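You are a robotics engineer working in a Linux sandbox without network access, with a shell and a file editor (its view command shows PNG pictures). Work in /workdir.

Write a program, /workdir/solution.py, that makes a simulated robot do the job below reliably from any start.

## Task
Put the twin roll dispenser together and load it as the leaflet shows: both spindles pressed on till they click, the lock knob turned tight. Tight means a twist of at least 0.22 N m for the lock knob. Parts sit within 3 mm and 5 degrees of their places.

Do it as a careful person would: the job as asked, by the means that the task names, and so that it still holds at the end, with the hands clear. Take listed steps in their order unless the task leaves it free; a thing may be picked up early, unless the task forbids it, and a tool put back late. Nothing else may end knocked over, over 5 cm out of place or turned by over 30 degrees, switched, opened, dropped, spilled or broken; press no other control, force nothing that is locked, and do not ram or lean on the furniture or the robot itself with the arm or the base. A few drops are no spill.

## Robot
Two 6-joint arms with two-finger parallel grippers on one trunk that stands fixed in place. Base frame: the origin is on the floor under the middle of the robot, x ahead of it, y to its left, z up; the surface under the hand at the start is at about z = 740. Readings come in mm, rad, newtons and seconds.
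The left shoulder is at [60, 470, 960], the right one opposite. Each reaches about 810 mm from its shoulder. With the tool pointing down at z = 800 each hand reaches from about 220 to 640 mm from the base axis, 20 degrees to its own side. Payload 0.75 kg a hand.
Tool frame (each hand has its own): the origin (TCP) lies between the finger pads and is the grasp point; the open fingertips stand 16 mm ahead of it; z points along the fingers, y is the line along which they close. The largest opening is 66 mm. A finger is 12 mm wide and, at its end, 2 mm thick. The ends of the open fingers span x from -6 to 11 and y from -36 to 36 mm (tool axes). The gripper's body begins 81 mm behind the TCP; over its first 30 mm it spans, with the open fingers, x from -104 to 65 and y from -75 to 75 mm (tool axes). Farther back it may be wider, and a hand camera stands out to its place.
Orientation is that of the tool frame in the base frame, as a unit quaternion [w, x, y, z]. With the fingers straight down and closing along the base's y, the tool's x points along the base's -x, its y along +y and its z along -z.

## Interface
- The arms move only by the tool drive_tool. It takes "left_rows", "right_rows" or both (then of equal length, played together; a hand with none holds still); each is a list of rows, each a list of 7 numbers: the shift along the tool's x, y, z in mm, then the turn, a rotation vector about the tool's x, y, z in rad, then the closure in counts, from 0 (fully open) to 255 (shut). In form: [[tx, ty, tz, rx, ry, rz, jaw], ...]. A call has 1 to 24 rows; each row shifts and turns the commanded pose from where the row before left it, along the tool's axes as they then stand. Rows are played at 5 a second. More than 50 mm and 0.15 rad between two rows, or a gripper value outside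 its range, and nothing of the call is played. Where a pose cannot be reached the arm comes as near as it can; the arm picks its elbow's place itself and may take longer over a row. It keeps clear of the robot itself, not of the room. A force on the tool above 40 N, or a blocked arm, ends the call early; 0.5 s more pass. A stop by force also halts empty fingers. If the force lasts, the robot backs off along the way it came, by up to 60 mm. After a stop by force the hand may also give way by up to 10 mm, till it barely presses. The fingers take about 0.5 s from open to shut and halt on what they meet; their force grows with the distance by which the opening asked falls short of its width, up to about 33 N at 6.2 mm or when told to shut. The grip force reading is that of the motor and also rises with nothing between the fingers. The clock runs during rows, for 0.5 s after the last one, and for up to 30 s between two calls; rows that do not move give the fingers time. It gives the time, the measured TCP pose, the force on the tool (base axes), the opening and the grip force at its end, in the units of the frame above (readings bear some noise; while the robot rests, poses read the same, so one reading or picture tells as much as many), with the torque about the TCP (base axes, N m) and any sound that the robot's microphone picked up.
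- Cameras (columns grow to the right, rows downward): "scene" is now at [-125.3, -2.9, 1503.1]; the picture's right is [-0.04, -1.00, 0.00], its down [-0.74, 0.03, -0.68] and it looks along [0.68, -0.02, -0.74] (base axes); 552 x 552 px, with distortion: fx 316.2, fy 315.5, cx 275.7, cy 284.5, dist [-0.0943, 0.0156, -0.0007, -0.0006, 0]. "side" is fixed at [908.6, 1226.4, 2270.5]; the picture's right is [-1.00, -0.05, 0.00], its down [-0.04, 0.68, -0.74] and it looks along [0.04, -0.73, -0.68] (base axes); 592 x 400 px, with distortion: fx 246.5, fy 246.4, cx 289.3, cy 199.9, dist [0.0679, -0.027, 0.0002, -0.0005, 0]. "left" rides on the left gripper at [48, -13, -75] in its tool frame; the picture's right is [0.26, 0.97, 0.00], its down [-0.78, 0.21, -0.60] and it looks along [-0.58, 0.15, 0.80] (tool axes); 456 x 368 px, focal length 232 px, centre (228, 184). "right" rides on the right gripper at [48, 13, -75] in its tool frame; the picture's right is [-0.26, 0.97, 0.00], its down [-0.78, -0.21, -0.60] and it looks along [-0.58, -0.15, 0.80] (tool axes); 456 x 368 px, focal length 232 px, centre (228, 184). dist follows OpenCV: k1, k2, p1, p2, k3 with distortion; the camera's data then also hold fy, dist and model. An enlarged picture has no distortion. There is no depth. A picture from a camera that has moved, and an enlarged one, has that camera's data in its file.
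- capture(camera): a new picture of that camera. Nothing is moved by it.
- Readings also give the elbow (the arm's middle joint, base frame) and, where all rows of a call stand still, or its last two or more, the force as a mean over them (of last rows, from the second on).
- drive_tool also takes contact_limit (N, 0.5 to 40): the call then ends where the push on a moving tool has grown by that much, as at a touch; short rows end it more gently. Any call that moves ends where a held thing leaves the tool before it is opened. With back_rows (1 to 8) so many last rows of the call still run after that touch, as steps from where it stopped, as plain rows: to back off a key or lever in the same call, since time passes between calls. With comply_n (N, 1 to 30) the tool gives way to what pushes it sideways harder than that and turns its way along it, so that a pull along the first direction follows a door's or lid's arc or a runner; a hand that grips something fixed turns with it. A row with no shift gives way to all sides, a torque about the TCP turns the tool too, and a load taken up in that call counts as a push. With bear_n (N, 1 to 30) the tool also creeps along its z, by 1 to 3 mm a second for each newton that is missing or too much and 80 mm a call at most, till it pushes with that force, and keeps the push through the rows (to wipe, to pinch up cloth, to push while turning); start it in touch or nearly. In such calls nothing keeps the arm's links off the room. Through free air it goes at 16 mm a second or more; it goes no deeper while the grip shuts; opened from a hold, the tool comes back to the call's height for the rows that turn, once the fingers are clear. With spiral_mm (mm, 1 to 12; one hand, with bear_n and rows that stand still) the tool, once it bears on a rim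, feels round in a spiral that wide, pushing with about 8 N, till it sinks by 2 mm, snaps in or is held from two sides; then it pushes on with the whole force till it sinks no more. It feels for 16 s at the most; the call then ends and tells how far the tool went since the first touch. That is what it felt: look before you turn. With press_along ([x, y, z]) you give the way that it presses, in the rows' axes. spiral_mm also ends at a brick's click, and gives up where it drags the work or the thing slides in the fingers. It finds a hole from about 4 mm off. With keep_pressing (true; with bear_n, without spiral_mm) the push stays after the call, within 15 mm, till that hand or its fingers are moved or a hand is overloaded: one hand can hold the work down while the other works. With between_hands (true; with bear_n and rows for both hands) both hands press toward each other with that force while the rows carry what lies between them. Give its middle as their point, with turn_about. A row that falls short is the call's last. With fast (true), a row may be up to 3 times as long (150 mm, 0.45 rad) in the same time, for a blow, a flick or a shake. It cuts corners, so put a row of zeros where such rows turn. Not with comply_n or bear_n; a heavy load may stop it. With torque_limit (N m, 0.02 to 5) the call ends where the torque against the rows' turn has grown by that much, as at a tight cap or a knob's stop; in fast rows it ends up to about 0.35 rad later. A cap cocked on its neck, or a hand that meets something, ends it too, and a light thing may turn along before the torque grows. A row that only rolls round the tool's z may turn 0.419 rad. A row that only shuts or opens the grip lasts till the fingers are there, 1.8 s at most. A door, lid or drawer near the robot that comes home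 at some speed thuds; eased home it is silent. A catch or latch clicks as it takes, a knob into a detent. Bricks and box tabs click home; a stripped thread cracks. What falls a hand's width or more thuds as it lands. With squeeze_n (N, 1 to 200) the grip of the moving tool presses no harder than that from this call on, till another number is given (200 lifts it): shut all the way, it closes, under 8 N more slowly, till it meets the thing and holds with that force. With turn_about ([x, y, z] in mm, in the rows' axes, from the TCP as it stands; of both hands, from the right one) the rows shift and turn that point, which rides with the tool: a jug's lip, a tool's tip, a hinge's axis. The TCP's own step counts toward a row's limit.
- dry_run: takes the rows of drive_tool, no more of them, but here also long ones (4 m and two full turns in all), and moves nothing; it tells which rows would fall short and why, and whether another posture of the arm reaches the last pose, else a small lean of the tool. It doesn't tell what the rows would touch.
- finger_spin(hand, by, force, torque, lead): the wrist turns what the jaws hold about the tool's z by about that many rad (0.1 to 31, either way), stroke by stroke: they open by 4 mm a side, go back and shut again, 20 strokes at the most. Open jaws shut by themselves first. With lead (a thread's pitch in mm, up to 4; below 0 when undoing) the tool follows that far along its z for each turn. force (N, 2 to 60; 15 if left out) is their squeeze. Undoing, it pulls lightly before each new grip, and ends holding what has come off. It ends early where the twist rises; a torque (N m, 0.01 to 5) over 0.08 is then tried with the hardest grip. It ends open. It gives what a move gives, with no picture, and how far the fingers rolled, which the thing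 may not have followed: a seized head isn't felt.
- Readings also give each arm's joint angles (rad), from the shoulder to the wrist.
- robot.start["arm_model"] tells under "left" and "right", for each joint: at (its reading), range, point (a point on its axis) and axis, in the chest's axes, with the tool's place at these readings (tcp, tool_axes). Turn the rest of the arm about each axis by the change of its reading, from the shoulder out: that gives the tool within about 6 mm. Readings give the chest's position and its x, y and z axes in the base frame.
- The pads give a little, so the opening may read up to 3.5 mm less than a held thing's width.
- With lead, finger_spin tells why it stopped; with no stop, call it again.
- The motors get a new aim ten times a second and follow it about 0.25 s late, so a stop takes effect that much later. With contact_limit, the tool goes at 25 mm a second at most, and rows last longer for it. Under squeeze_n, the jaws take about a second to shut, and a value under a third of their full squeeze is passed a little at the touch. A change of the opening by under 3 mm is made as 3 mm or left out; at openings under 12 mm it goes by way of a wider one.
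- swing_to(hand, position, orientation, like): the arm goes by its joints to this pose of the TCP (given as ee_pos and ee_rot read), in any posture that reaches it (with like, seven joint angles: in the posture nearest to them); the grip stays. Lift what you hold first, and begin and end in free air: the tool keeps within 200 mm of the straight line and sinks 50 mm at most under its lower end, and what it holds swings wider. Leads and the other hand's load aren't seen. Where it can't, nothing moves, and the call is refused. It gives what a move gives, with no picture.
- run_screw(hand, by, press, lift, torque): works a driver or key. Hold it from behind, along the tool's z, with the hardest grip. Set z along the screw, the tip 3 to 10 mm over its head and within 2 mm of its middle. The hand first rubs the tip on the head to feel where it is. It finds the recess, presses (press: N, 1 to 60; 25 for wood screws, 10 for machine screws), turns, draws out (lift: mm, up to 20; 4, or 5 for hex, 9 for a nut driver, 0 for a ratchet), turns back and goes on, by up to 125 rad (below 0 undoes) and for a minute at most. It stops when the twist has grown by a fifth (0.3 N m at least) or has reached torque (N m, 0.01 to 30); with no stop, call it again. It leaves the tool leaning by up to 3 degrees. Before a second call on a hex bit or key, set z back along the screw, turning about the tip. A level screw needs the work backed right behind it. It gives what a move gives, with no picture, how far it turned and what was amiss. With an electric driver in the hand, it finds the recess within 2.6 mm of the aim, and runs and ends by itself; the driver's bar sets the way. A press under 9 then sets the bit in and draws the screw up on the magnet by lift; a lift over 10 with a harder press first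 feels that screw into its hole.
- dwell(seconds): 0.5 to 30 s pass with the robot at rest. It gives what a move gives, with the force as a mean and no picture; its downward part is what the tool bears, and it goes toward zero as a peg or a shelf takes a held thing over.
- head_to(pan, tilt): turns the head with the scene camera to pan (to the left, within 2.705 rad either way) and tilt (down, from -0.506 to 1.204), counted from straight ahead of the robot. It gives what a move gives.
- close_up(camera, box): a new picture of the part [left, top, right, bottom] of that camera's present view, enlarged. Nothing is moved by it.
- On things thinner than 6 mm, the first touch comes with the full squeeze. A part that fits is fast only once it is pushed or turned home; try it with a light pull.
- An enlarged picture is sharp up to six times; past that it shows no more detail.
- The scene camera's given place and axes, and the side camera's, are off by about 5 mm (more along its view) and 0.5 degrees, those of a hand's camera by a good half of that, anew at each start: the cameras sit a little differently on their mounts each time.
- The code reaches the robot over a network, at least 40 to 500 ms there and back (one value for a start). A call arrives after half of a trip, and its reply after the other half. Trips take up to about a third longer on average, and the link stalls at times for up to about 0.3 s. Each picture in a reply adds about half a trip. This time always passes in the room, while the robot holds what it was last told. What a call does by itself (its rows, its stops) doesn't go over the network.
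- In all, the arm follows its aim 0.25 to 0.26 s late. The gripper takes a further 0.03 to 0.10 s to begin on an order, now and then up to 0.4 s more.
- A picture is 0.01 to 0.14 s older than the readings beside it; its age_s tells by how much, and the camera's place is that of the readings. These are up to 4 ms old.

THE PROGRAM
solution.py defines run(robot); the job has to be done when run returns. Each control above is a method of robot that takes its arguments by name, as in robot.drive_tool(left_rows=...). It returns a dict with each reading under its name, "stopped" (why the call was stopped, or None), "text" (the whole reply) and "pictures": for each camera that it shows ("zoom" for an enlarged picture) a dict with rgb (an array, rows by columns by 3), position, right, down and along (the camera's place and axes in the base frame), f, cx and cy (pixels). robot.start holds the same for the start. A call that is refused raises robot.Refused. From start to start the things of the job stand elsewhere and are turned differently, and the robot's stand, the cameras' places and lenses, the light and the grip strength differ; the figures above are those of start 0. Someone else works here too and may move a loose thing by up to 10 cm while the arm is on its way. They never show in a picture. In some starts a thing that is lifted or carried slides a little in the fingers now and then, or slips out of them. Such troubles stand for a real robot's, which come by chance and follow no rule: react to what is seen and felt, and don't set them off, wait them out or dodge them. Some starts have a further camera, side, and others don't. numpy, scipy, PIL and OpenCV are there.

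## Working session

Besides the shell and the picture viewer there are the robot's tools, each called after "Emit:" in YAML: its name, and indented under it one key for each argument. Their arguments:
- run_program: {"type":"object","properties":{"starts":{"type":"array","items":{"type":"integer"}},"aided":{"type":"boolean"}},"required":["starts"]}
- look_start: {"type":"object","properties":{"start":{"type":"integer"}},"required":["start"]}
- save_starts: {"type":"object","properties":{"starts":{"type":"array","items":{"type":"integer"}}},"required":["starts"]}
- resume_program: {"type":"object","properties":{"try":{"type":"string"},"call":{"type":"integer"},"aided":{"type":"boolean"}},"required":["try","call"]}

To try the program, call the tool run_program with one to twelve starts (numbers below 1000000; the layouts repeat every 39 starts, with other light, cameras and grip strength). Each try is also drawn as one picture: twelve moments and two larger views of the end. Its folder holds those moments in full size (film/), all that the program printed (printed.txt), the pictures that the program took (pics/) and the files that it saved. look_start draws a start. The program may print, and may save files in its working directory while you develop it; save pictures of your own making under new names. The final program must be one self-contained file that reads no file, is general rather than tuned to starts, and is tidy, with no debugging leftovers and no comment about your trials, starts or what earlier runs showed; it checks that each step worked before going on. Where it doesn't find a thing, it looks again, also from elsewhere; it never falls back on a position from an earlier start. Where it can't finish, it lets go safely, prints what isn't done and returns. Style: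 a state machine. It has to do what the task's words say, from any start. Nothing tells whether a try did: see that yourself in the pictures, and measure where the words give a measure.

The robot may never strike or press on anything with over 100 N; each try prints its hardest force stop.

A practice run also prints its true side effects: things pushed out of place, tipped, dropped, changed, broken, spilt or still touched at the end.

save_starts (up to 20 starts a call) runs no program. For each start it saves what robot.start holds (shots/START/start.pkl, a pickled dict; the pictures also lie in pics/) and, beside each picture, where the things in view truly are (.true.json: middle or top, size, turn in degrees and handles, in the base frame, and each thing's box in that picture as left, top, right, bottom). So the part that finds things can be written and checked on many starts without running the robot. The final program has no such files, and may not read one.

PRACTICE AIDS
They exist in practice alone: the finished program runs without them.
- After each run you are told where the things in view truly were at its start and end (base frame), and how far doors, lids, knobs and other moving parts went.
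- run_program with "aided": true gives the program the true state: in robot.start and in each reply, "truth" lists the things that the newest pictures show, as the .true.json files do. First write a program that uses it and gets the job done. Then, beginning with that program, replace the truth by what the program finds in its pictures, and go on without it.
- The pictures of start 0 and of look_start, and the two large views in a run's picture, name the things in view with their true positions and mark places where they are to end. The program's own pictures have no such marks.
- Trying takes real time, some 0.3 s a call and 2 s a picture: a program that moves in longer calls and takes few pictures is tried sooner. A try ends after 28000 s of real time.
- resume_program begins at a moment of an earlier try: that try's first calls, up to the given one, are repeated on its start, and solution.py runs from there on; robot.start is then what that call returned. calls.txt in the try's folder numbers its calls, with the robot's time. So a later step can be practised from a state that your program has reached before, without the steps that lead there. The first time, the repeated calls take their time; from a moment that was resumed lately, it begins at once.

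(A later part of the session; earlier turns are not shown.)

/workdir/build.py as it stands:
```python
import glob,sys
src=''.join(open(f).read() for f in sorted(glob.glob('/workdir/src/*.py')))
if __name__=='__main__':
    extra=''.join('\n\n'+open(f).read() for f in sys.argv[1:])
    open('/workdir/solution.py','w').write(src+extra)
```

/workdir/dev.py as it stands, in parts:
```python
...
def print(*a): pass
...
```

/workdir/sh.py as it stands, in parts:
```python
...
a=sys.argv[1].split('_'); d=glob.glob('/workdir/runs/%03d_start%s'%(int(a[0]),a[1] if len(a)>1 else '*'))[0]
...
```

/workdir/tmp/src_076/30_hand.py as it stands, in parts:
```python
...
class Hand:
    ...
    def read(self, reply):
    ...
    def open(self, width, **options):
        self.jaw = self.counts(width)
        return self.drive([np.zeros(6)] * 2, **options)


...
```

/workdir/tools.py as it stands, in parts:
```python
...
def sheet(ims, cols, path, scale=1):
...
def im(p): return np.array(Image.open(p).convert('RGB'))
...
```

Emit:
run_program:
  starts: [312,313,314,315,316,317,318,319,320,321,322,323]

```text
start 312: the program ran to its end; ended at 1417 s after 656 calls; force stops 0; side effects: none; picture: runs/076_start312/film.png
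truly, at the start (base frame, mm): back plate middle [480.0, 0.0, 811.0], turned -90.0 degrees; dispenser cover middle [426.0, -402.0, 805.0], turned -165.0 degrees; shutter middle [309.0, -197.0, 793.0], turned -116.0 degrees; brake ring middle [276.0, 407.0, 745.0], turned 144.0 degrees; pink toilet roll middle [315.0, 21.0, 789.0], turned -73.0 degrees; brake ring middle [300.0, 306.0, 745.0], turned 53.0 degrees; pink toilet roll middle [431.0, 402.0, 789.0], turned 118.0 degrees; lock knob middle [284.0, -88.0, 751.0], turned 50.0 degrees; roll spindle middle [612.0, 71.0, 758.0], turned 84.0 degrees; roll spindle middle [382.0, 224.0, 758.0], turned 175.0 degrees; slotted block middle [309.0, -197.0, 754.0], turned -116.0 degrees
truly, at the end (base frame, mm): back plate middle [337.0, 50.0, 811.0], turned -91.0 degrees; dispenser cover middle [337.0, 51.0, 809.0], turned -91.0 degrees; shutter middle [275.0, 6.0, 789.0], turned -91.0 degrees; brake ring middle [335.0, -13.0, 749.0], turned 69.0 degrees; pink toilet roll middle [336.0, -14.0, 803.0], turned -149.0 degrees; brake ring middle [338.0, 113.0, 749.0], turned 22.0 degrees; pink toilet roll middle [339.0, 116.0, 803.0], turned -34.0 degrees; lock knob middle [337.0, 50.0, 886.0], turned -167.0 degrees; roll spindle middle [336.0, -13.0, 796.0], turned 170.0 degrees; roll spindle middle [339.0, 113.0, 796.0], turned 61.0 degrees
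The dispenser is put together and loaded.

start 313: the program ran to its end; ended at 1694 s after 909 calls; force stops 2, the hardest at 40 N; side effects: none; picture: runs/076_start313/film.png
truly, at the start (base frame, mm): back plate middle [520.0, 25.0, 811.0], turned 82.0 degrees; dispenser cover middle [501.0, -299.0, 805.0], turned -84.0 degrees; shutter middle [345.0, -176.0, 793.0], turned -96.0 degrees; brake ring middle [302.0, 332.0, 745.0], turned -131.0 degrees; pink toilet roll middle [336.0, 61.0, 789.0], turned -127.0 degrees; brake ring middle [501.0, 523.0, 745.0], turned -30.0 degrees; pink toilet roll middle [508.0, 354.0, 789.0], turned -130.0 degrees; lock knob middle [350.0, -79.0, 751.0], turned 71.0 degrees; roll spindle middle [463.0, 215.0, 758.0], turned 23.0 degrees; roll spindle middle [325.0, 217.0, 758.0], turned -90.0 degrees; slotted block middle [345.0, -176.0, 754.0], turned -96.0 degrees
truly, at the end (base frame, mm): back plate middle [347.0, 65.0, 811.0], turned -84.0 degrees; dispenser cover middle [348.0, 66.0, 809.0], turned -84.0 degrees; shutter middle [291.0, 13.0, 789.0], turned 96.0 degrees; brake ring middle [340.0, 128.0, 749.0], turned 176.0 degrees; pink toilet roll middle [341.0, 127.0, 803.0], turned -82.0 degrees; brake ring middle [354.0, 3.0, 749.0], turned 110.0 degrees; pink toilet roll middle [356.0, 2.0, 803.0], turned 158.0 degrees; lock knob middle [347.0, 65.0, 886.0], turned -43.0 degrees; roll spindle middle [354.0, 3.0, 796.0], turned 12.0 degrees; roll spindle middle [340.0, 128.0, 796.0], turned 10.0 degrees
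Setback: the spindle did not click.
Setback: the spindle did not click.
Setback: the left hand did not get to its aim.
Setback: the spindle is no longer where it was.
Setback: the spindle did not click.
Setback: the left hand was stopped: stopped in row 14 (left hand): the force on the tool passed its limit at 40 N (the readings are from after the stop); the commanded pose is now the measured one.
Setback: the left hand was stopped: stopped in row 17 (left hand): the force on the tool passed its limit at 40 N (the readings are from after the stop); the commanded pose is now the measured one.
The dispenser is put together and loaded.

start 314: the program ran to its end; ended at 1134 s after 631 calls; force stops 0; side effects: none; picture: runs/076_start314/film.png
truly, at the start (base frame, mm): back plate middle [574.0, -114.0, 811.0], turned -108.0 degrees; dispenser cover middle [618.0, -429.0, 805.0], turned -51.0 degrees; shutter middle [352.0, -260.0, 793.0], turned -109.0 degrees; brake ring middle [453.0, 163.0, 745.0], turned 73.0 degrees; pink toilet roll middle [572.0, 126.0, 789.0], turned -157.0 degrees; brake ring middle [467.0, 371.0, 745.0], turned -163.0 degrees; pink toilet roll middle [598.0, 417.0, 789.0], turned 132.0 degrees; lock knob middle [358.0, -359.0, 751.0], turned 51.0 degrees; roll spindle middle [412.0, 49.0, 758.0], turned 57.0 degrees; roll spindle middle [343.0, -73.0, 758.0], turned 109.0 degrees; slotted block middle [352.0, -260.0, 754.0], turned -109.0 degrees
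truly, at the end (base frame, mm): back plate middle [406.0, -27.0, 811.0], turned -98.0 degrees; dispenser cover middle [406.0, -27.0, 809.0], turned -98.0 degrees; shutter middle [339.0, -64.0, 789.0], turned -98.0 degrees; brake ring middle [415.0, 36.0, 749.0], turned -174.0 degrees; pink toilet roll middle [398.0, -92.0, 803.0], turned 91.0 degrees; brake ring middle [398.0, -89.0, 749.0], turned 24.0 degrees; pink toilet roll middle [413.0, 36.0, 803.0], turned 68.0 degrees; lock knob middle [406.0, -27.0, 886.0], turned 125.0 degrees; roll spindle middle [415.0, 36.0, 796.0], turned 29.0 degrees; roll spindle middle [397.0, -89.0, 796.0], turned -158.0 degrees
The dispenser is put together and loaded.

start 315: the program ran to its end; ended at 1433 s after 746 calls; force stops 0; side effects: none; picture: runs/076_start315/film.png
truly, at the start (base frame, mm): back plate middle [585.0, -69.0, 811.0], turned 72.0 degrees; dispenser cover middle [609.0, -390.0, 805.0], turned -132.0 degrees; shutter middle [343.0, -99.0, 793.0], turned -116.0 degrees; brake ring middle [483.0, 466.0, 745.0], turned -105.0 degrees; pink toilet roll middle [526.0, 181.0, 789.0], turned -116.0 degrees; brake ring middle [327.0, 313.0, 745.0], turned 115.0 degrees; pink toilet roll middle [539.0, 343.0, 789.0], turned -82.0 degrees; lock knob middle [381.0, -313.0, 751.0], turned -162.0 degrees; roll spindle middle [327.0, 107.0, 758.0], turned -127.0 degrees; roll spindle middle [437.0, 33.0, 758.0], turned 92.0 degrees; slotted block middle [343.0, -99.0, 754.0], turned -116.0 degrees
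truly, at the end (base frame, mm): back plate middle [486.0, -85.0, 811.0], turned 103.0 degrees; dispenser cover middle [486.0, -84.0, 809.0], turned 103.0 degrees; shutter middle [533.0, -27.0, 789.0], turned 103.0 degrees; brake ring middle [499.0, -147.0, 749.0], turned -63.0 degrees; pink toilet roll middle [470.0, -24.0, 803.0], turned 46.0 degrees; brake ring middle [472.0, -24.0, 749.0], turned -22.0 degrees; pink toilet roll middle [500.0, -147.0, 803.0], turned -176.0 degrees; lock knob middle [486.0, -85.0, 886.0], turned 6.0 degrees; roll spindle middle [499.0, -146.0, 796.0], turned -112.0 degrees; roll spindle middle [472.0, -23.0, 796.0], turned 64.0 degrees
Setback: the roll is no longer where it was.
The dispenser is put together and loaded.

start 316: the program ran to its end; ended at 1162 s after 601 calls; force stops 0; side effects: none; picture: runs/076_start316/film.png
truly, at the start (base frame, mm): back plate middle [549.0, -70.0, 811.0], turned 96.0 degrees; dispenser cover middle [432.0, -428.0, 805.0], turned 176.0 degrees; shutter middle [329.0, -268.0, 793.0], turned -63.0 degrees; brake ring middle [328.0, 204.0, 745.0], turned 128.0 degrees; pink toilet roll middle [478.0, 160.0, 789.0], turned 13.0 degrees; brake ring middle [376.0, 440.0, 745.0], turned -142.0 degrees; pink toilet roll middle [635.0, 364.0, 789.0], turned 24.0 degrees; lock knob middle [618.0, -283.0, 751.0], turned 163.0 degrees; roll spindle middle [325.0, 15.0, 758.0], turned 61.0 degrees; roll spindle middle [328.0, -113.0, 758.0], turned -80.0 degrees; slotted block middle [329.0, -268.0, 754.0], turned -63.0 degrees
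truly, at the end (base frame, mm): back plate middle [347.0, -72.0, 811.0], turned 85.0 degrees; dispenser cover middle [347.0, -72.0, 809.0], turned 85.0 degrees; shutter middle [412.0, -32.0, 789.0], turned -95.0 degrees; brake ring middle [352.0, -9.0, 749.0], turned 50.0 degrees; pink toilet roll middle [341.0, -134.0, 803.0], turned 28.0 degrees; brake ring middle [342.0, -135.0, 749.0], turned 63.0 degrees; pink toilet roll middle [352.0, -8.0, 803.0], turned 44.0 degrees; lock knob middle [347.0, -72.0, 886.0], turned -51.0 degrees; roll spindle middle [352.0, -9.0, 796.0], turned 54.0 degrees; roll spindle middle [341.0, -135.0, 796.0], turned -93.0 degrees
The dispenser is put together and loaded.

start 317: the program ran to its end; ended at 1205 s after 615 calls; force stops 0; side effects: none; picture: runs/076_start317/film.png
truly, at the start (base frame, mm): back plate middle [490.0, -29.0, 811.0], turned -87.0 degrees; dispenser cover middle [603.0, -399.0, 805.0], turned 1.0 degrees; shutter middle [338.0, -304.0, 793.0], turned -108.0 degrees; brake ring middle [349.0, 274.0, 745.0], turned 87.0 degrees; pink toilet roll middle [461.0, 196.0, 789.0], turned -79.0 degrees; brake ring middle [334.0, 168.0, 745.0], turned -18.0 degrees; pink toilet roll middle [518.0, 363.0, 789.0], turned -98.0 degrees; lock knob middle [322.0, -423.0, 751.0], turned -43.0 degrees; roll spindle middle [355.0, 67.0, 758.0], turned 125.0 degrees; roll spindle middle [334.0, -93.0, 758.0], turned 110.0 degrees; slotted block middle [338.0, -304.0, 754.0], turned -108.0 degrees
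truly, at the end (base frame, mm): back plate middle [394.0, -50.0, 811.0], turned -176.0 degrees; dispenser cover middle [394.0, -50.0, 809.0], turned -176.0 degrees; brake ring middle [457.0, -46.0, 749.0], turned -30.0 degrees; pink toilet roll middle [330.0, -57.0, 803.0], turned 1.0 degrees; brake ring middle [331.0, -55.0, 749.0], turned -29.0 degrees; pink toilet roll middle [454.0, -45.0, 803.0], turned -153.0 degrees; lock knob middle [394.0, -50.0, 886.0], turned 8.0 degrees; roll spindle middle [331.0, -55.0, 796.0], turned 154.0 degrees; roll spindle middle [457.0, -46.0, 796.0], turned -27.0 degrees
The dispenser is put together and loaded.

start 318: the program ran to its end; ended at 1301 s after 690 calls; force stops 0; side effects: none; picture: runs/076_start318/film.png
truly, at the start (base frame, mm): back plate middle [437.0, -133.0, 811.0], turned -87.0 degrees; dispenser cover middle [623.0, -477.0, 805.0], turned 153.0 degrees; shutter middle [379.0, -375.0, 793.0], turned -107.0 degrees; brake ring middle [418.0, 306.0, 745.0], turned -64.0 degrees; pink toilet roll middle [618.0, 144.0, 789.0], turned -81.0 degrees; brake ring middle [338.0, 72.0, 745.0], turned 87.0 degrees; pink toilet roll middle [555.0, 295.0, 789.0], turned 18.0 degrees; lock knob middle [311.0, -280.0, 751.0], turned 39.0 degrees; roll spindle middle [600.0, -173.0, 758.0], turned 63.0 degrees; roll spindle middle [592.0, 4.0, 758.0], turned 74.0 degrees; slotted block middle [379.0, -375.0, 754.0], turned -107.0 degrees
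truly, at the end (base frame, mm): back plate middle [392.0, -43.0, 811.0], turned -83.0 degrees; dispenser cover middle [392.0, -43.0, 809.0], turned -83.0 degrees; shutter middle [338.0, -96.0, 789.0], turned -83.0 degrees; brake ring middle [385.0, 19.0, 749.0], turned -73.0 degrees; pink toilet roll middle [386.0, 18.0, 803.0], turned 87.0 degrees; brake ring middle [400.0, -106.0, 749.0], turned -42.0 degrees; pink toilet roll middle [402.0, -106.0, 803.0], turned -108.0 degrees; lock knob middle [392.0, -43.0, 886.0], turned -54.0 degrees; roll spindle middle [400.0, -106.0, 796.0], turned -165.0 degrees; roll spindle middle [384.0, 19.0, 796.0], turned -90.0 degrees
Setback: the back plate is no longer where it was.
The dispenser is put together and loaded.

start 319: the program ran to its end; ended at 1349 s after 696 calls; force stops 0; side effects: none; picture: runs/076_start319/film.png
truly, at the start (base frame, mm): back plate middle [467.0, -77.0, 811.0], turned -83.0 degrees; dispenser cover middle [564.0, -379.0, 805.0], turned -13.0 degrees; shutter middle [299.0, -291.0, 793.0], turned -127.0 degrees; brake ring middle [302.0, 58.0, 745.0], turned -43.0 degrees; pink toilet roll middle [536.0, 151.0, 789.0], turned -17.0 degrees; brake ring middle [327.0, 311.0, 745.0], turned 60.0 degrees; pink toilet roll middle [739.0, 299.0, 789.0], turned -83.0 degrees; lock knob middle [387.0, -410.0, 751.0], turned 112.0 degrees; roll spindle middle [365.0, 176.0, 758.0], turned -28.0 degrees; roll spindle middle [495.0, 320.0, 758.0], turned -56.0 degrees; slotted block middle [299.0, -291.0, 754.0], turned -127.0 degrees
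truly, at the end (base frame, mm): back plate middle [348.0, -47.0, 811.0], turned -85.0 degrees; dispenser cover middle [347.0, -46.0, 809.0], turned -85.0 degrees; shutter middle [291.0, -98.0, 789.0], turned -85.0 degrees; brake ring middle [342.0, 16.0, 749.0], turned 126.0 degrees; pink toilet roll middle [355.0, -108.0, 803.0], turned -13.0 degrees; brake ring middle [353.0, -109.0, 749.0], turned 156.0 degrees; pink toilet roll middle [344.0, 17.0, 803.0], turned -1.0 degrees; lock knob middle [348.0, -47.0, 886.0], turned -175.0 degrees; roll spindle middle [342.0, 16.0, 796.0], turned -60.0 degrees; roll spindle middle [353.0, -110.0, 796.0], turned -154.0 degrees
Setback: the spindle is no longer where it was.
The dispenser is put together and loaded.

start 320: the program ran to its end; ended at 1322 s after 703 calls; force stops 0; side effects: none; picture: runs/076_start320/film.png
truly, at the start (base frame, mm): back plate middle [538.0, -211.0, 811.0], turned 81.0 degrees; dispenser cover middle [523.0, -522.0, 805.0], turned 97.0 degrees; shutter middle [355.0, -356.0, 793.0], turned -87.0 degrees; brake ring middle [368.0, 192.0, 745.0], turned -138.0 degrees; pink toilet roll middle [475.0, 47.0, 789.0], turned -161.0 degrees; brake ring middle [294.0, -8.0, 745.0], turned 168.0 degrees; pink toilet roll middle [489.0, 244.0, 789.0], turned 107.0 degrees; lock knob middle [286.0, -388.0, 751.0], turned -46.0 degrees; roll spindle middle [342.0, 319.0, 758.0], turned -118.0 degrees; roll spindle middle [360.0, -237.0, 758.0], turned 149.0 degrees; slotted block middle [355.0, -356.0, 754.0], turned -87.0 degrees
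truly, at the end (base frame, mm): back plate middle [390.0, -28.0, 811.0], turned -10.0 degrees; dispenser cover middle [391.0, -29.0, 809.0], turned -9.0 degrees; shutter middle [426.0, -96.0, 789.0], turned -10.0 degrees; brake ring middle [329.0, -19.0, 749.0], turned 138.0 degrees; pink toilet roll middle [452.0, -39.0, 803.0], turned 73.0 degrees; brake ring middle [453.0, -39.0, 749.0], turned -172.0 degrees; pink toilet roll middle [328.0, -20.0, 803.0], turned 84.0 degrees; lock knob middle [390.0, -28.0, 886.0], turned 58.0 degrees; roll spindle middle [453.0, -39.0, 796.0], turned -10.0 degrees; roll spindle middle [328.0, -18.0, 796.0], turned -117.0 degrees; slotted block middle [354.0, -356.0, 754.0], turned -88.0 degrees
The dispenser is put together and loaded.

start 321: the program ran to its end; ended at 1450 s after 661 calls; force stops 0; side effects: none; picture: runs/076_start321/film.png
truly, at the start (base frame, mm): back plate middle [583.0, -27.0, 811.0], turned 105.0 degrees; dispenser cover middle [556.0, -342.0, 805.0], turned -93.0 degrees; shutter middle [417.0, -236.0, 793.0], turned -99.0 degrees; brake ring middle [359.0, 72.0, 745.0], turned -32.0 degrees; pink toilet roll middle [494.0, 230.0, 789.0], turned 84.0 degrees; brake ring middle [575.0, 467.0, 745.0], turned 85.0 degrees; pink toilet roll middle [679.0, 294.0, 789.0], turned 160.0 degrees; lock knob middle [330.0, -229.0, 751.0], turned -162.0 degrees; roll spindle middle [414.0, -95.0, 758.0], turned -61.0 degrees; roll spindle middle [373.0, 320.0, 758.0], turned -71.0 degrees; slotted block middle [417.0, -236.0, 754.0], turned -99.0 degrees
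truly, at the end (base frame, mm): back plate middle [444.0, -85.0, 811.0], turned -16.0 degrees; dispenser cover middle [444.0, -85.0, 809.0], turned -16.0 degrees; shutter middle [471.0, -157.0, 789.0], turned -16.0 degrees; brake ring middle [383.0, -67.0, 749.0], turned 90.0 degrees; pink toilet roll middle [385.0, -68.0, 803.0], turned 5.0 degrees; brake ring middle [504.0, -102.0, 749.0], turned 176.0 degrees; pink toilet roll middle [505.0, -102.0, 803.0], turned -133.0 degrees; lock knob middle [444.0, -85.0, 886.0], turned -14.0 degrees; roll spindle middle [383.0, -68.0, 796.0], turned 145.0 degrees; roll spindle middle [504.0, -102.0, 796.0], turned 153.0 degrees
Setback: the left hand was stopped: stopped in row 16 (left hand): the held thing left the tool; the commanded pose is now the measured one.
The dispenser is put together and loaded.

start 322: the program ran to its end; ended at 2182 s after 905 calls; force stops 0; side effects: none; picture: runs/076_start322/film.png
truly, at the start (base frame, mm): back plate middle [503.0, 52.0, 811.0], turned -98.0 degrees; dispenser cover middle [574.0, -307.0, 805.0], turned -21.0 degrees; shutter middle [371.0, -195.0, 793.0], turned -105.0 degrees; brake ring middle [325.0, 133.0, 745.0], turned 69.0 degrees; pink toilet roll middle [560.0, 269.0, 789.0], turned 96.0 degrees; brake ring middle [413.0, 428.0, 745.0], turned -80.0 degrees; pink toilet roll middle [534.0, 471.0, 789.0], turned 98.0 degrees; lock knob middle [281.0, -198.0, 751.0], turned 142.0 degrees; roll spindle middle [333.0, -51.0, 758.0], turned 96.0 degrees; roll spindle middle [414.0, 314.0, 758.0], turned -48.0 degrees; slotted block middle [371.0, -195.0, 754.0], turned -105.0 degrees
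truly, at the end (base frame, mm): back plate middle [394.0, -476.0, 811.0], turned 123.0 degrees; dispenser cover middle [574.0, -307.0, 805.0], turned -21.0 degrees; shutter middle [371.0, -195.0, 793.0], turned -105.0 degrees; brake ring middle [360.0, -423.0, 749.0], turned -124.0 degrees; pink toilet roll middle [360.0, -426.0, 803.0], turned 87.0 degrees; brake ring middle [429.0, -529.0, 749.0], turned -47.0 degrees; pink toilet roll middle [426.0, -529.0, 803.0], turned -38.0 degrees; lock knob middle [573.0, -446.0, 751.0], turned 118.0 degrees; roll spindle middle [360.0, -423.0, 796.0], turned 76.0 degrees; roll spindle middle [428.0, -529.0, 796.0], turned 13.0 degrees
Setback: the back plate is no longer where it was.
Setback: the roll does not sit in its place.
Setback: the roll does not show.
Setback: the roll does not show.
Setback: the roll does not show.
Setback: the roll does not show.
Setback: the roll does not show.
Setback: the roll does not show.
Setback: the roll does not show.
Setback: the roll does not show.
Setback: the roll does not show.
Setback: the roll does not show.
Setback: the roll does not show.
Not done: roll, shutter, cover, lock knob.

start 323: the program ran to its end; ended at 1206 s after 654 calls; force stops 0; side effects: none; picture: runs/076_start323/film.png
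truly, at the start (base frame, mm): back plate middle [556.0, -72.0, 811.0], turned 175.0 degrees; dispenser cover middle [445.0, -435.0, 805.0], turned -86.0 degrees; shutter middle [429.0, -238.0, 793.0], turned -77.0 degrees; brake ring middle [348.0, 350.0, 745.0], turned -145.0 degrees; pink toilet roll middle [422.0, 184.0, 789.0], turned -169.0 degrees; brake ring middle [428.0, 490.0, 745.0], turned 75.0 degrees; pink toilet roll middle [569.0, 444.0, 789.0], turned -15.0 degrees; lock knob middle [329.0, -160.0, 751.0], turned -167.0 degrees; roll spindle middle [353.0, 44.0, 758.0], turned 111.0 degrees; roll spindle middle [551.0, 165.0, 758.0], turned 132.0 degrees; slotted block middle [429.0, -238.0, 754.0], turned -77.0 degrees
truly, at the end (base frame, mm): back plate middle [391.0, 58.0, 811.0], turned -85.0 degrees; dispenser cover middle [392.0, 59.0, 809.0], turned -85.0 degrees; shutter middle [334.0, 8.0, 789.0], turned 95.0 degrees; brake ring middle [396.0, -5.0, 749.0], turned 159.0 degrees; pink toilet roll middle [397.0, -6.0, 803.0], turned 11.0 degrees; brake ring middle [386.0, 121.0, 749.0], turned 124.0 degrees; pink toilet roll middle [386.0, 121.0, 803.0], turned -67.0 degrees; lock knob middle [391.0, 58.0, 886.0], turned -42.0 degrees; roll spindle middle [386.0, 121.0, 796.0], turned 44.0 degrees; roll spindle middle [396.0, -5.0, 796.0], turned 170.0 degrees
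The dispenser is put together and loaded.
```

View /workdir/runs/076_start322/film.png

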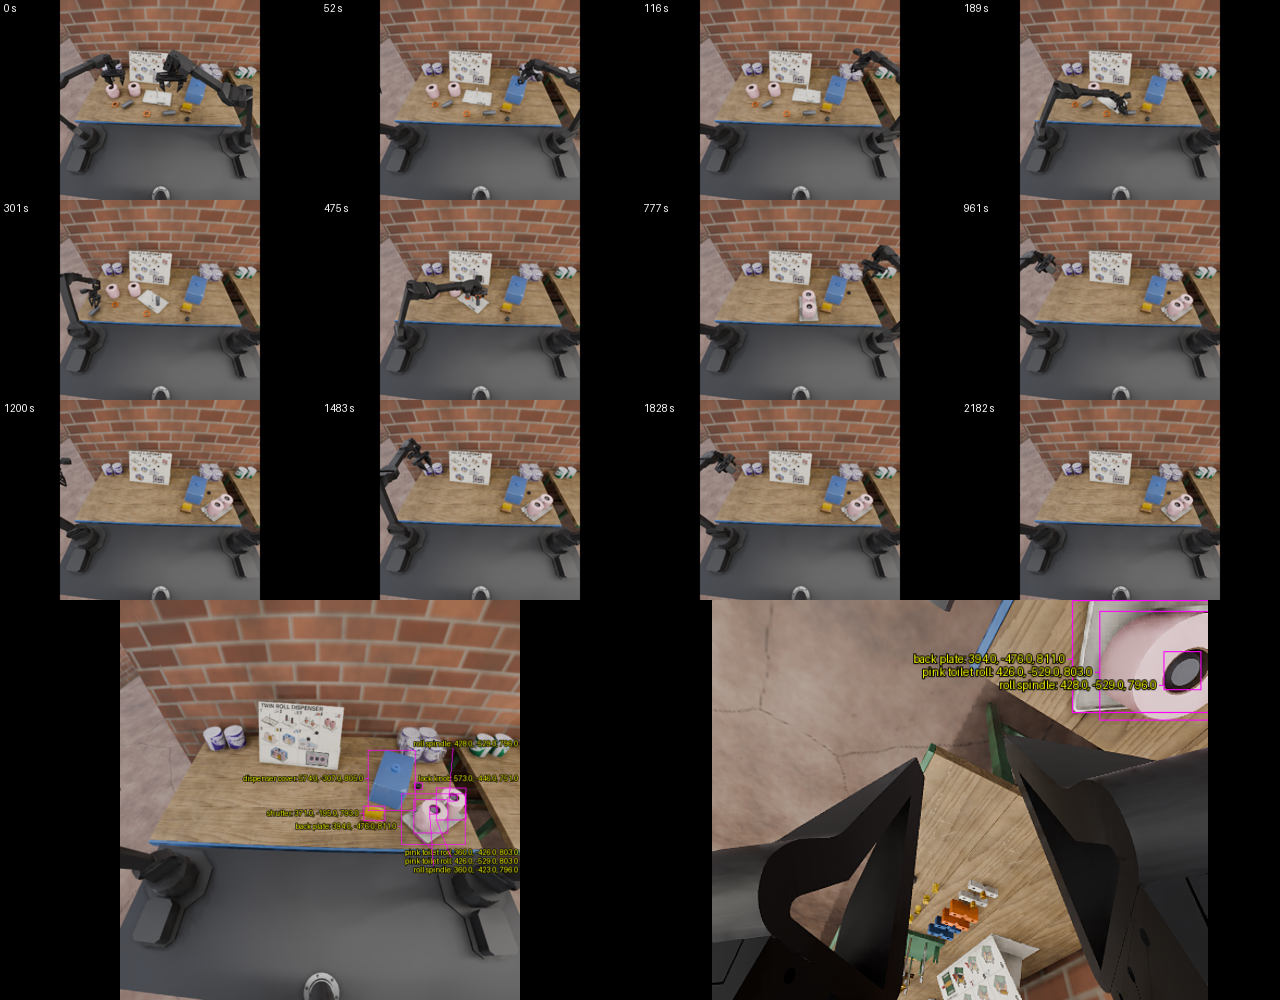

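```bash
cd /workdir; ls runs/076_start322 runs/076_start322/film; ls runs/076_start322/pics | wc -l;  ls runs/076_start322/pics | tail -8; sed -n '1,3p;395,480p' runs/076_start322/calls.txt | cut -c1-150
```

```text
runs/076_start322:
calls.txt
film
film.png
pics
printed.txt
solution.py

runs/076_start322/film:
00_0s.png
01_52s.png
02_116s.png
03_189s.png
04_301s.png
05_475s.png
06_777s.png
07_961s.png
08_1200s.png
09_1483s.png
10_1828s.png
11_2182s.png
584
957_right.json
957_right.png
960_right.json
960_right.png
962_right.json
962_right.png
968_right.json
968_right.png
1 2.6 s swing_to
2 5.5 s swing_to
3 5.6 s close_up
395 727.1 s close_up
396 729.5 s drive_tool
397 731.3 s drive_tool
398 732.9 s drive_tool
399 734.8 s drive_tool
400 736.6 s drive_tool
401 738.4 s drive_tool
402 740.2 s drive_tool
403 742.0 s drive_tool
404 743.8 s drive_tool
405 745.4 s drive_tool
406 746.9 s drive_tool
407 748.1 s drive_tool
408 753.5 s drive_tool
409 759.0 s drive_tool
410 761.2 s drive_tool
411 762.0 s swing_to
412 762.1 s close_up
413 762.3 s close_up
414 762.5 s close_up
415 762.6 s close_up
416 764.0 s close_up
417 766.2 s drive_tool
418 767.2 s drive_tool
419 767.3 s close_up
420 767.5 s close_up
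421 767.7 s close_up
422 767.9 s close_up
423 776.9 s drive_tool
424 782.3 s drive_tool
425 783.1 s drive_tool
426 783.3 s close_up
427 783.5 s close_up
428 785.3 s drive_tool
429 787.1 s drive_tool
430 788.7 s drive_tool
431 790.1 s drive_tool
432 791.4 s drive_tool
433 797.0 s drive_tool
434 802.5 s drive_tool
435 803.7 s drive_tool
436 805.5 s drive_tool
437 807.4 s drive_tool
438 809.0 s drive_tool
439 810.4 s drive_tool
440 811.6 s drive_tool
441 817.0 s drive_tool
442 819.0 s drive_tool
443 819.9 s swing_to
444 820.0 s close_up
445 820.1 s close_up
446 820.3 s close_up
447 820.5 s close_up
448 828.0 s drive_tool
449 832.8 s drive_tool
450 833.0 s capture
451 837.6 s drive_tool
452 837.7 s capture
453 842.4 s drive_tool
454 842.5 s capture
455 846.8 s drive_tool
456 846.9 s capture
457 852.7 s drive_tool
458 858.1 s drive_tool
459 863.7 s drive_tool
460 869.2 s drive_tool
461 872.2 s drive_tool
462 872.4 s capture
463 877.9 s drive_tool
464 881.2 s drive_tool
465 882.0 s swing_to
466 887.5 s drive_tool
467 892.4 s drive_tool
468 892.5 s capture
469 897.2 s drive_tool
470 897.3 s capture
471 902.3 s drive_tool
472 902.5 s capture
473 906.7 s drive_tool
474 906.9 s capture
475 912.5 s drive_tool
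476 917.9 s drive_tool
477 923.4 s drive_tool
478 928.8 s drive_tool
479 931.6 s drive_tool
480 931.7 s capture
```

```bash
cd /workdir; ls runs/076_start322/pics/*.png | sed 's/.*\///' | awk -F_ '$1>=440 && $1<=500' | tr '\n' ' '; python3 - <<'EOF'
import json,glob
for f in sorted(glob.glob('/workdir/runs/076_start322/pics/4[4-9]*.json'))[:3]:
    print(f, open(f).read()[:600])
EOF
cat sh.py; cat snap.py
```

```text
441_zoom.png 442_zoom.png 460_zoom.png 461_zoom.png 462_zoom.png 463_zoom.png 464_zoom.png 467_zoom.png 468_zoom.png 469_zoom.png 470_zoom.png 475_zoom.png 476_zoom.png 494_zoom.png 495_zoom.png 496_zoom.png 497_zoom.png 500_left.png /workdir/runs/076_start322/pics/441_zoom.json {"position": [275.0, -52.7, 1007.5], "right": [-0.7099, 0.7038, 0.0265], "down": [0.5594, 0.5406, 0.6283], "along": [0.4279, 0.4608, -0.7775], "f": 232.5, "cx": 228.0, "cy": 184.0, "age_s": 0.082}
/workdir/runs/076_start322/pics/442_zoom.json {"position": [-130.9, 2.8, 1495.1], "right": [0.0373, -0.9993, 0.0], "down": [-0.8001, -0.0299, -0.5991], "along": [0.5987, 0.0223, -0.8007], "f": 1227.9, "cx": 154.6, "cy": 305.9, "age_s": 0.094}
/workdir/runs/076_start322/pics/460_zoom.json {"position": [-131.0, 2.8, 1495.1], "right": [0.0373, -0.9993, 0.0], "down": [-0.8001, -0.0299, -0.5991], "along": [0.5987, 0.0223, -0.8007], "f": 1003.1, "cx": 22.9, "cy": 307.8, "age_s": 0.093}
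import sys,glob; from tools import *
# sh.py RUN[_START] height cols names...
a=sys.argv[1].split('_'); d=glob.glob('/workdir/runs/%03d_start%s'%(int(a[0]),a[1] if len(a)>1 else '*'))[0]
ims=[im(sorted(glob.glob(d+'/'+n+'*'))[0]) for n in sys.argv[4:]]
H=int(sys.argv[2]); sheet([cv2.resize(i,(i.shape[1]*H//i.shape[0],H),interpolation=cv2.INTER_AREA) for i in ims],int(sys.argv[3]),'/workdir/tmp/a.png')
import build,sys,os
_cwd=os.getcwd(); os.chdir('/workdir/tmp')
exec(build.src+open('/workdir/dev.py').read()); os.chdir(_cwd); print=sys_print
def snap(run,n,start='*'):
    import glob
    class R: pass
    return _load(glob.glob('/workdir/runs/%03d_start%s/snap_%s_*.pkl'%(run,start,n))[0],R())[0]

import glob,pickle
SH={s.name:s for s in (PLATE,SPINDLE,RING,ROLL,SHUTTER,BLOCK,COVER,KNOB)}
def looks(run,start='*'): return sorted(glob.glob('/workdir/runs/%03d_start%s/look_*.pkl'%(run,start)))
def look(f):
    d=pickle.load(open(f,'rb')); v=View(d['camera'],dict(rgb=cv2.imdecode(d['png'],1),f=d['f'],cx=d['centre'][0]+.5,cy=d['centre'][1]+.5),d['pose'])
    d['view']=sort_colours(v,True,d["tones"]); d['T']=[Thing(SH[t[0]],t[1]) for t in d['things']]; d['n']=int(f[-7:-4])
    d['moved']=next((T for T,t in zip(d['T'],d['things']) if t[3]),None)
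    d['arms']=[(P@p,s) for q,w,P in d['hands'].values() for p,s in gripper_bodies(w)]+[(l,ARM_LINK) for k,(q,w,P) in d['hands'].items() for l in link_poses(k,q)[1:3]]
    v.robot=d['arms']; d['hide']=lambda t:bodies_of(o for o in d['T'] if o is not t)
    return d
__all__=[k for k in globals() if not k.startswith('__')]
```

```bash
cd /workdir; python3 sh.py 76_322 400 4 pics/441_zoom.png pics/442_zoom.png pics/460_zoom.png pics/461_zoom.png pics/464_zoom.png pics/467_zoom.png pics/468_zoom.png pics/470_zoom.png 2>&1 | tail -2; python3 - <<'EOF'
import sys; sys.path.insert(0,'/workdir')
from tools import *
import cv2
d='/workdir/runs/076_start322/pics/'
ims=[im(d+'%d_zoom.png'%n) for n in (441,442,460,461,464,467,468,470)]
sheet([cv2.resize(i,(i.shape[1]*400//i.shape[0],400),interpolation=cv2.INTER_AREA) for i in ims],4,'/workdir/tmp/a.png')
EOF
```

```text
(no output)
```

View /workdir/tmp/a.png

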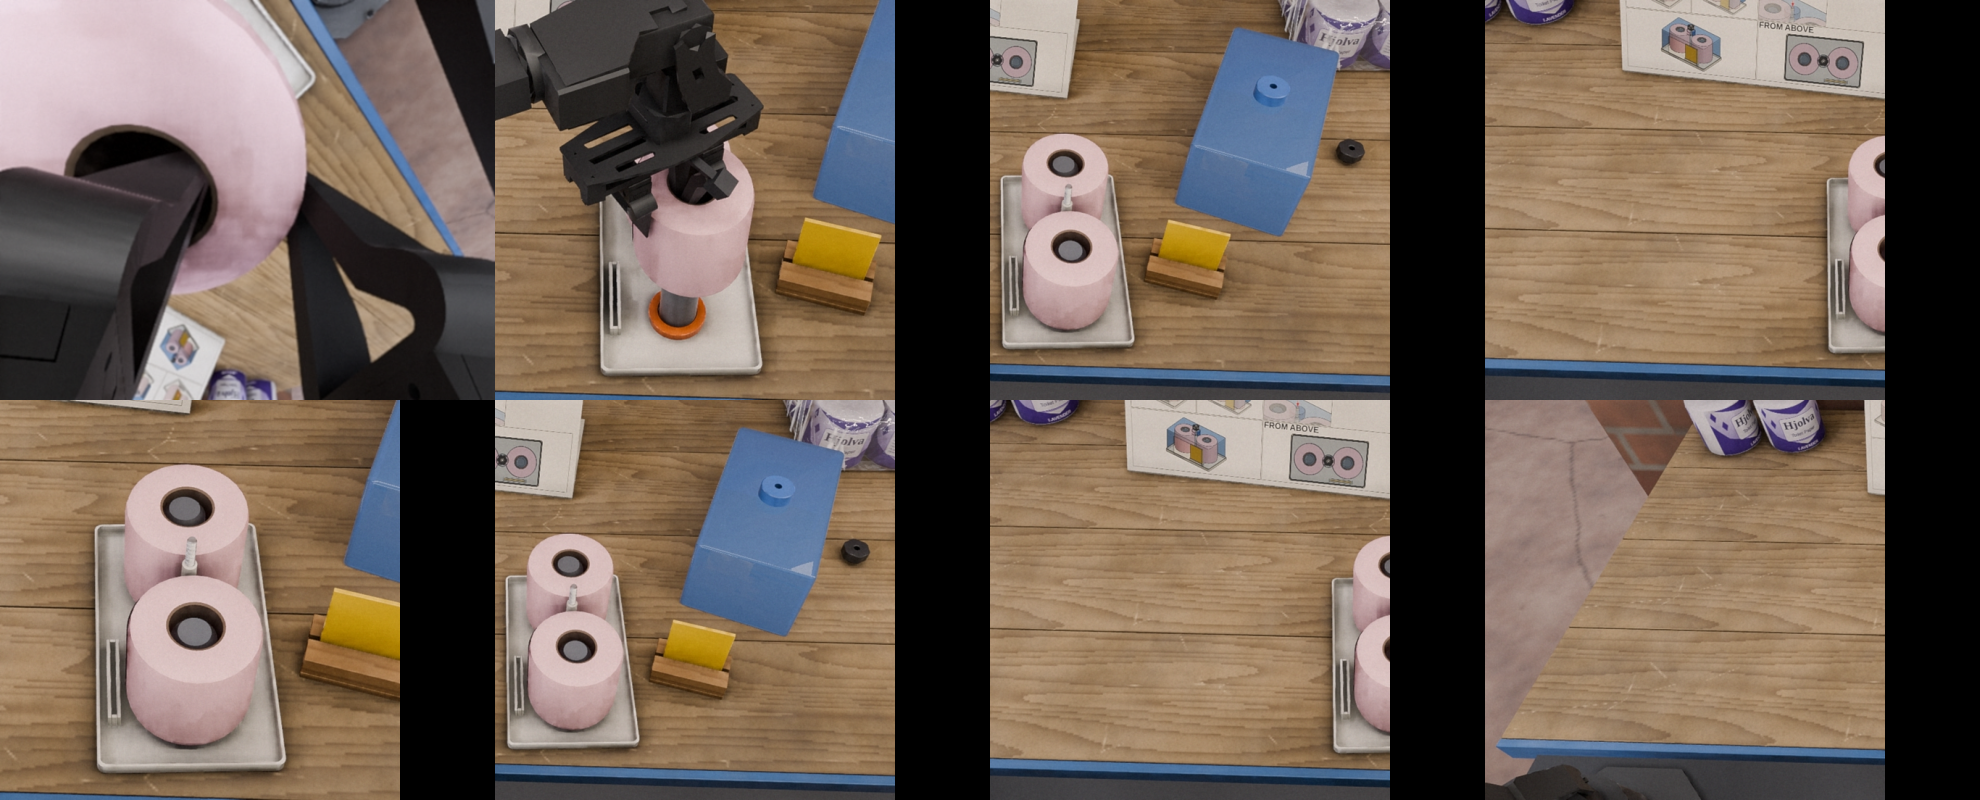

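Emit:
save_starts:
  starts: [322,313]

```text
shots/322: start.pkl, pics/000_scene.true.json, pics/000_right.true.json, pics/000_left.true.json, pics/000_side.true.json
shots/313: start.pkl, pics/000_scene.true.json, pics/000_right.true.json, pics/000_left.true.json, pics/000_side.true.json
```

```bash
cd /workdir; cat tools.py viz.py; ls runs/076_start322/pics/*.png | sed 's/.*\///' | head -48 | tr '\n' ' '; sed -n '1,60p' runs/076_start322/calls.txt | awk '{printf "%s:%s ",$1,$4}'
```

```text
import pickle, json, numpy as np, cv2
from PIL import Image
def load(s): return pickle.load(open(f'/workdir/shots/{s}/start.pkl','rb'))
def truth(s):
    out=[]
    import glob
    for f in sorted(glob.glob(f'/workdir/shots/{s}/pics/*.true.json')):
        for t in json.load(open(f))['things']:
            if not any(o['name']==t['name'] and o['centre']==t['centre'] for o in out): out.append(t)
    return out
def sheet(ims, cols, path, scale=1):
    ims=[cv2.resize(i,None,fx=scale,fy=scale,interpolation=cv2.INTER_CUBIC if scale>1 else cv2.INTER_AREA) if scale!=1 else i for i in ims]
    h=max(i.shape[0] for i in ims); w=max(i.shape[1] for i in ims)
    rows=(len(ims)+cols-1)//cols
    S=np.zeros((rows*h,cols*w,3),np.uint8)
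    for k,i in enumerate(ims):
        if i.ndim==2: i=np.dstack([i]*3)
        S[k//cols*h:k//cols*h+i.shape[0],k%cols*w:k%cols*w+i.shape[1]]=i
    Image.fromarray(S).save(path)
def im(p): return np.array(Image.open(p).convert('RGB'))
def plot(series,path,W=1500,H=220):
    """series: list of panels, each a list of 1-D arrays"""
    cols=[(255,0,0),(0,0,255),(0,160,0),(200,120,0),(150,0,150),(0,150,150)]; ims=[]
    for pan in series:
        I=np.full((H,W,3),255,np.uint8); lo=min(np.nanmin(a) for a in pan); hi=max(np.nanmax(a) for a in pan)+1e-9; n=max(len(a) for a in pan)
        st=10**np.floor(np.log10(hi-lo)); st=st/5 if (hi-lo)/st<2 else st/2 if (hi-lo)/st<4 else st
        Yf=lambda v:int(H-10-(v-lo)/(hi-lo)*(H-20))
        for v in np.arange(np.ceil(lo/st)*st,hi,st): cv2.line(I,(0,Yf(v)),(W,Yf(v)),(220,220,220)); cv2.putText(I,'%g'%round(v,4),(2,Yf(v)),0,.4,(0,0,0))
        for a,c in zip(pan,cols):
            p=np.array([[40+i*(W-50)/max(n-1,1),Yf(v)] for i,v in enumerate(a) if np.isfinite(v)]).astype(int); cv2.polylines(I,[p],False,c)
            for u in p: cv2.circle(I,tuple(map(int,u)),1,c)
        I[-1]=0; ims.append(I)
    sheet(ims,1,path)
def overlay(view,things,hiding=(),k=2,crop=None,reach=2):
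    I=cv2.resize(view.rgb,None,fx=k,fy=k,interpolation=cv2.INTER_CUBIC); U=[]
    for t in things:
        hid=list(hiding)+[b for o in things if o is not t for b in o.bodies]
        p,n,h=outline(view,t,hid)
        if len(p)<5: continue
        off,cl,_=find_edges(view,t.shape,p,n,h,reach)
        for u,c in zip((view.project(p+n*off[:,None])+.5)*k,cl):
            if c>.3: I[int(np.clip(u[1],0,len(I)-1)),int(np.clip(u[0],0,I.shape[1]-1))]=(0,255,0)
        u=(view.project(p)+.5)*k; U.append(u)
        for a in u.astype(int): I[a[1],a[0]]=(255,0,0)
    if crop and U:
        U=np.vstack(U); a=np.maximum(U.min(0)-crop,0).astype(int); b=(U.max(0)+crop).astype(int); I=I[a[1]:b[1],a[0]:b[0]]
    return I
def arm_bodies(C,side,q,w):
    T=C.tool(side,q); return [(T@p,s) for p,s in gripper_bodies(w)]
KIND={'back plate':PLATE,'dispenser cover':COVER,'shutter':SHUTTER,'brake ring':RING,'pink toilet roll':ROLL,'lock knob':KNOB,'roll spindle':SPINDLE,'slotted block':BLOCK}
def from_truth(tr):
    out=[]
    for t in tr:
        if t['name'] not in KIND: continue
        s=KIND[t['name']]; rest=s.rests[1] if s is SPINDLE and t['tilt']<45 else s.rests[0]
        out.append(Thing(s,shift(*t['centre'][:2],TABLE)@turn(Z,t['yaw']*DEG)@rest))
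    return out
000_left.png 000_right.png 000_scene.png 000_side.png 004_zoom.png 005_zoom.png 006_zoom.png 007_zoom.png 008_zoom.png 009_zoom.png 010_zoom.png 011_zoom.png 012_zoom.png 013_zoom.png 015_left.png 018_left.png 020_left.png 023_left.png 025_left.png 028_left.png 030_left.png 033_left.png 035_left.png 037_left.png 041_right.png 043_right.png 046_right.png 048_right.png 051_right.png 054_right.png 056_right.png 059_right.png 061_right.png 063_right.png 066_zoom.png 067_zoom.png 068_zoom.png 069_zoom.png 074_zoom.png 075_zoom.png 083_zoom.png 084_zoom.png 085_zoom.png 086_zoom.png 090_zoom.png 091_zoom.png 118_zoom.png 119_zoom.png 1:swing_to 2:swing_to 3:close_up 4:close_up 5:close_up 6:close_up 7:close_up 8:close_up 9:close_up 10:close_up 11:close_up 12:close_up 13:swing_to 14:capture 15:swing_to 16:capture 17:swing_to 18:capture 19:swing_to 20:capture 21:swing_to 22:capture 23:swing_to 24:capture 25:swing_to 26:capture 27:swing_to 28:capture 29:swing_to 30:capture 31:swing_to 32:capture 33:swing_to 34:swing_to 35:capture 36:swing_to 37:capture 38:swing_to 39:capture 40:swing_to 41:capture 42:swing_to 43:capture 44:swing_to 45:capture 46:swing_to 47:capture 48:swing_to 49:capture 50:swing_to 51:capture 52:swing_to 53:capture 54:swing_to 55:close_up 56:close_up 57:close_up 58:close_up 59:drive_tool 60:drive_tool 
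```

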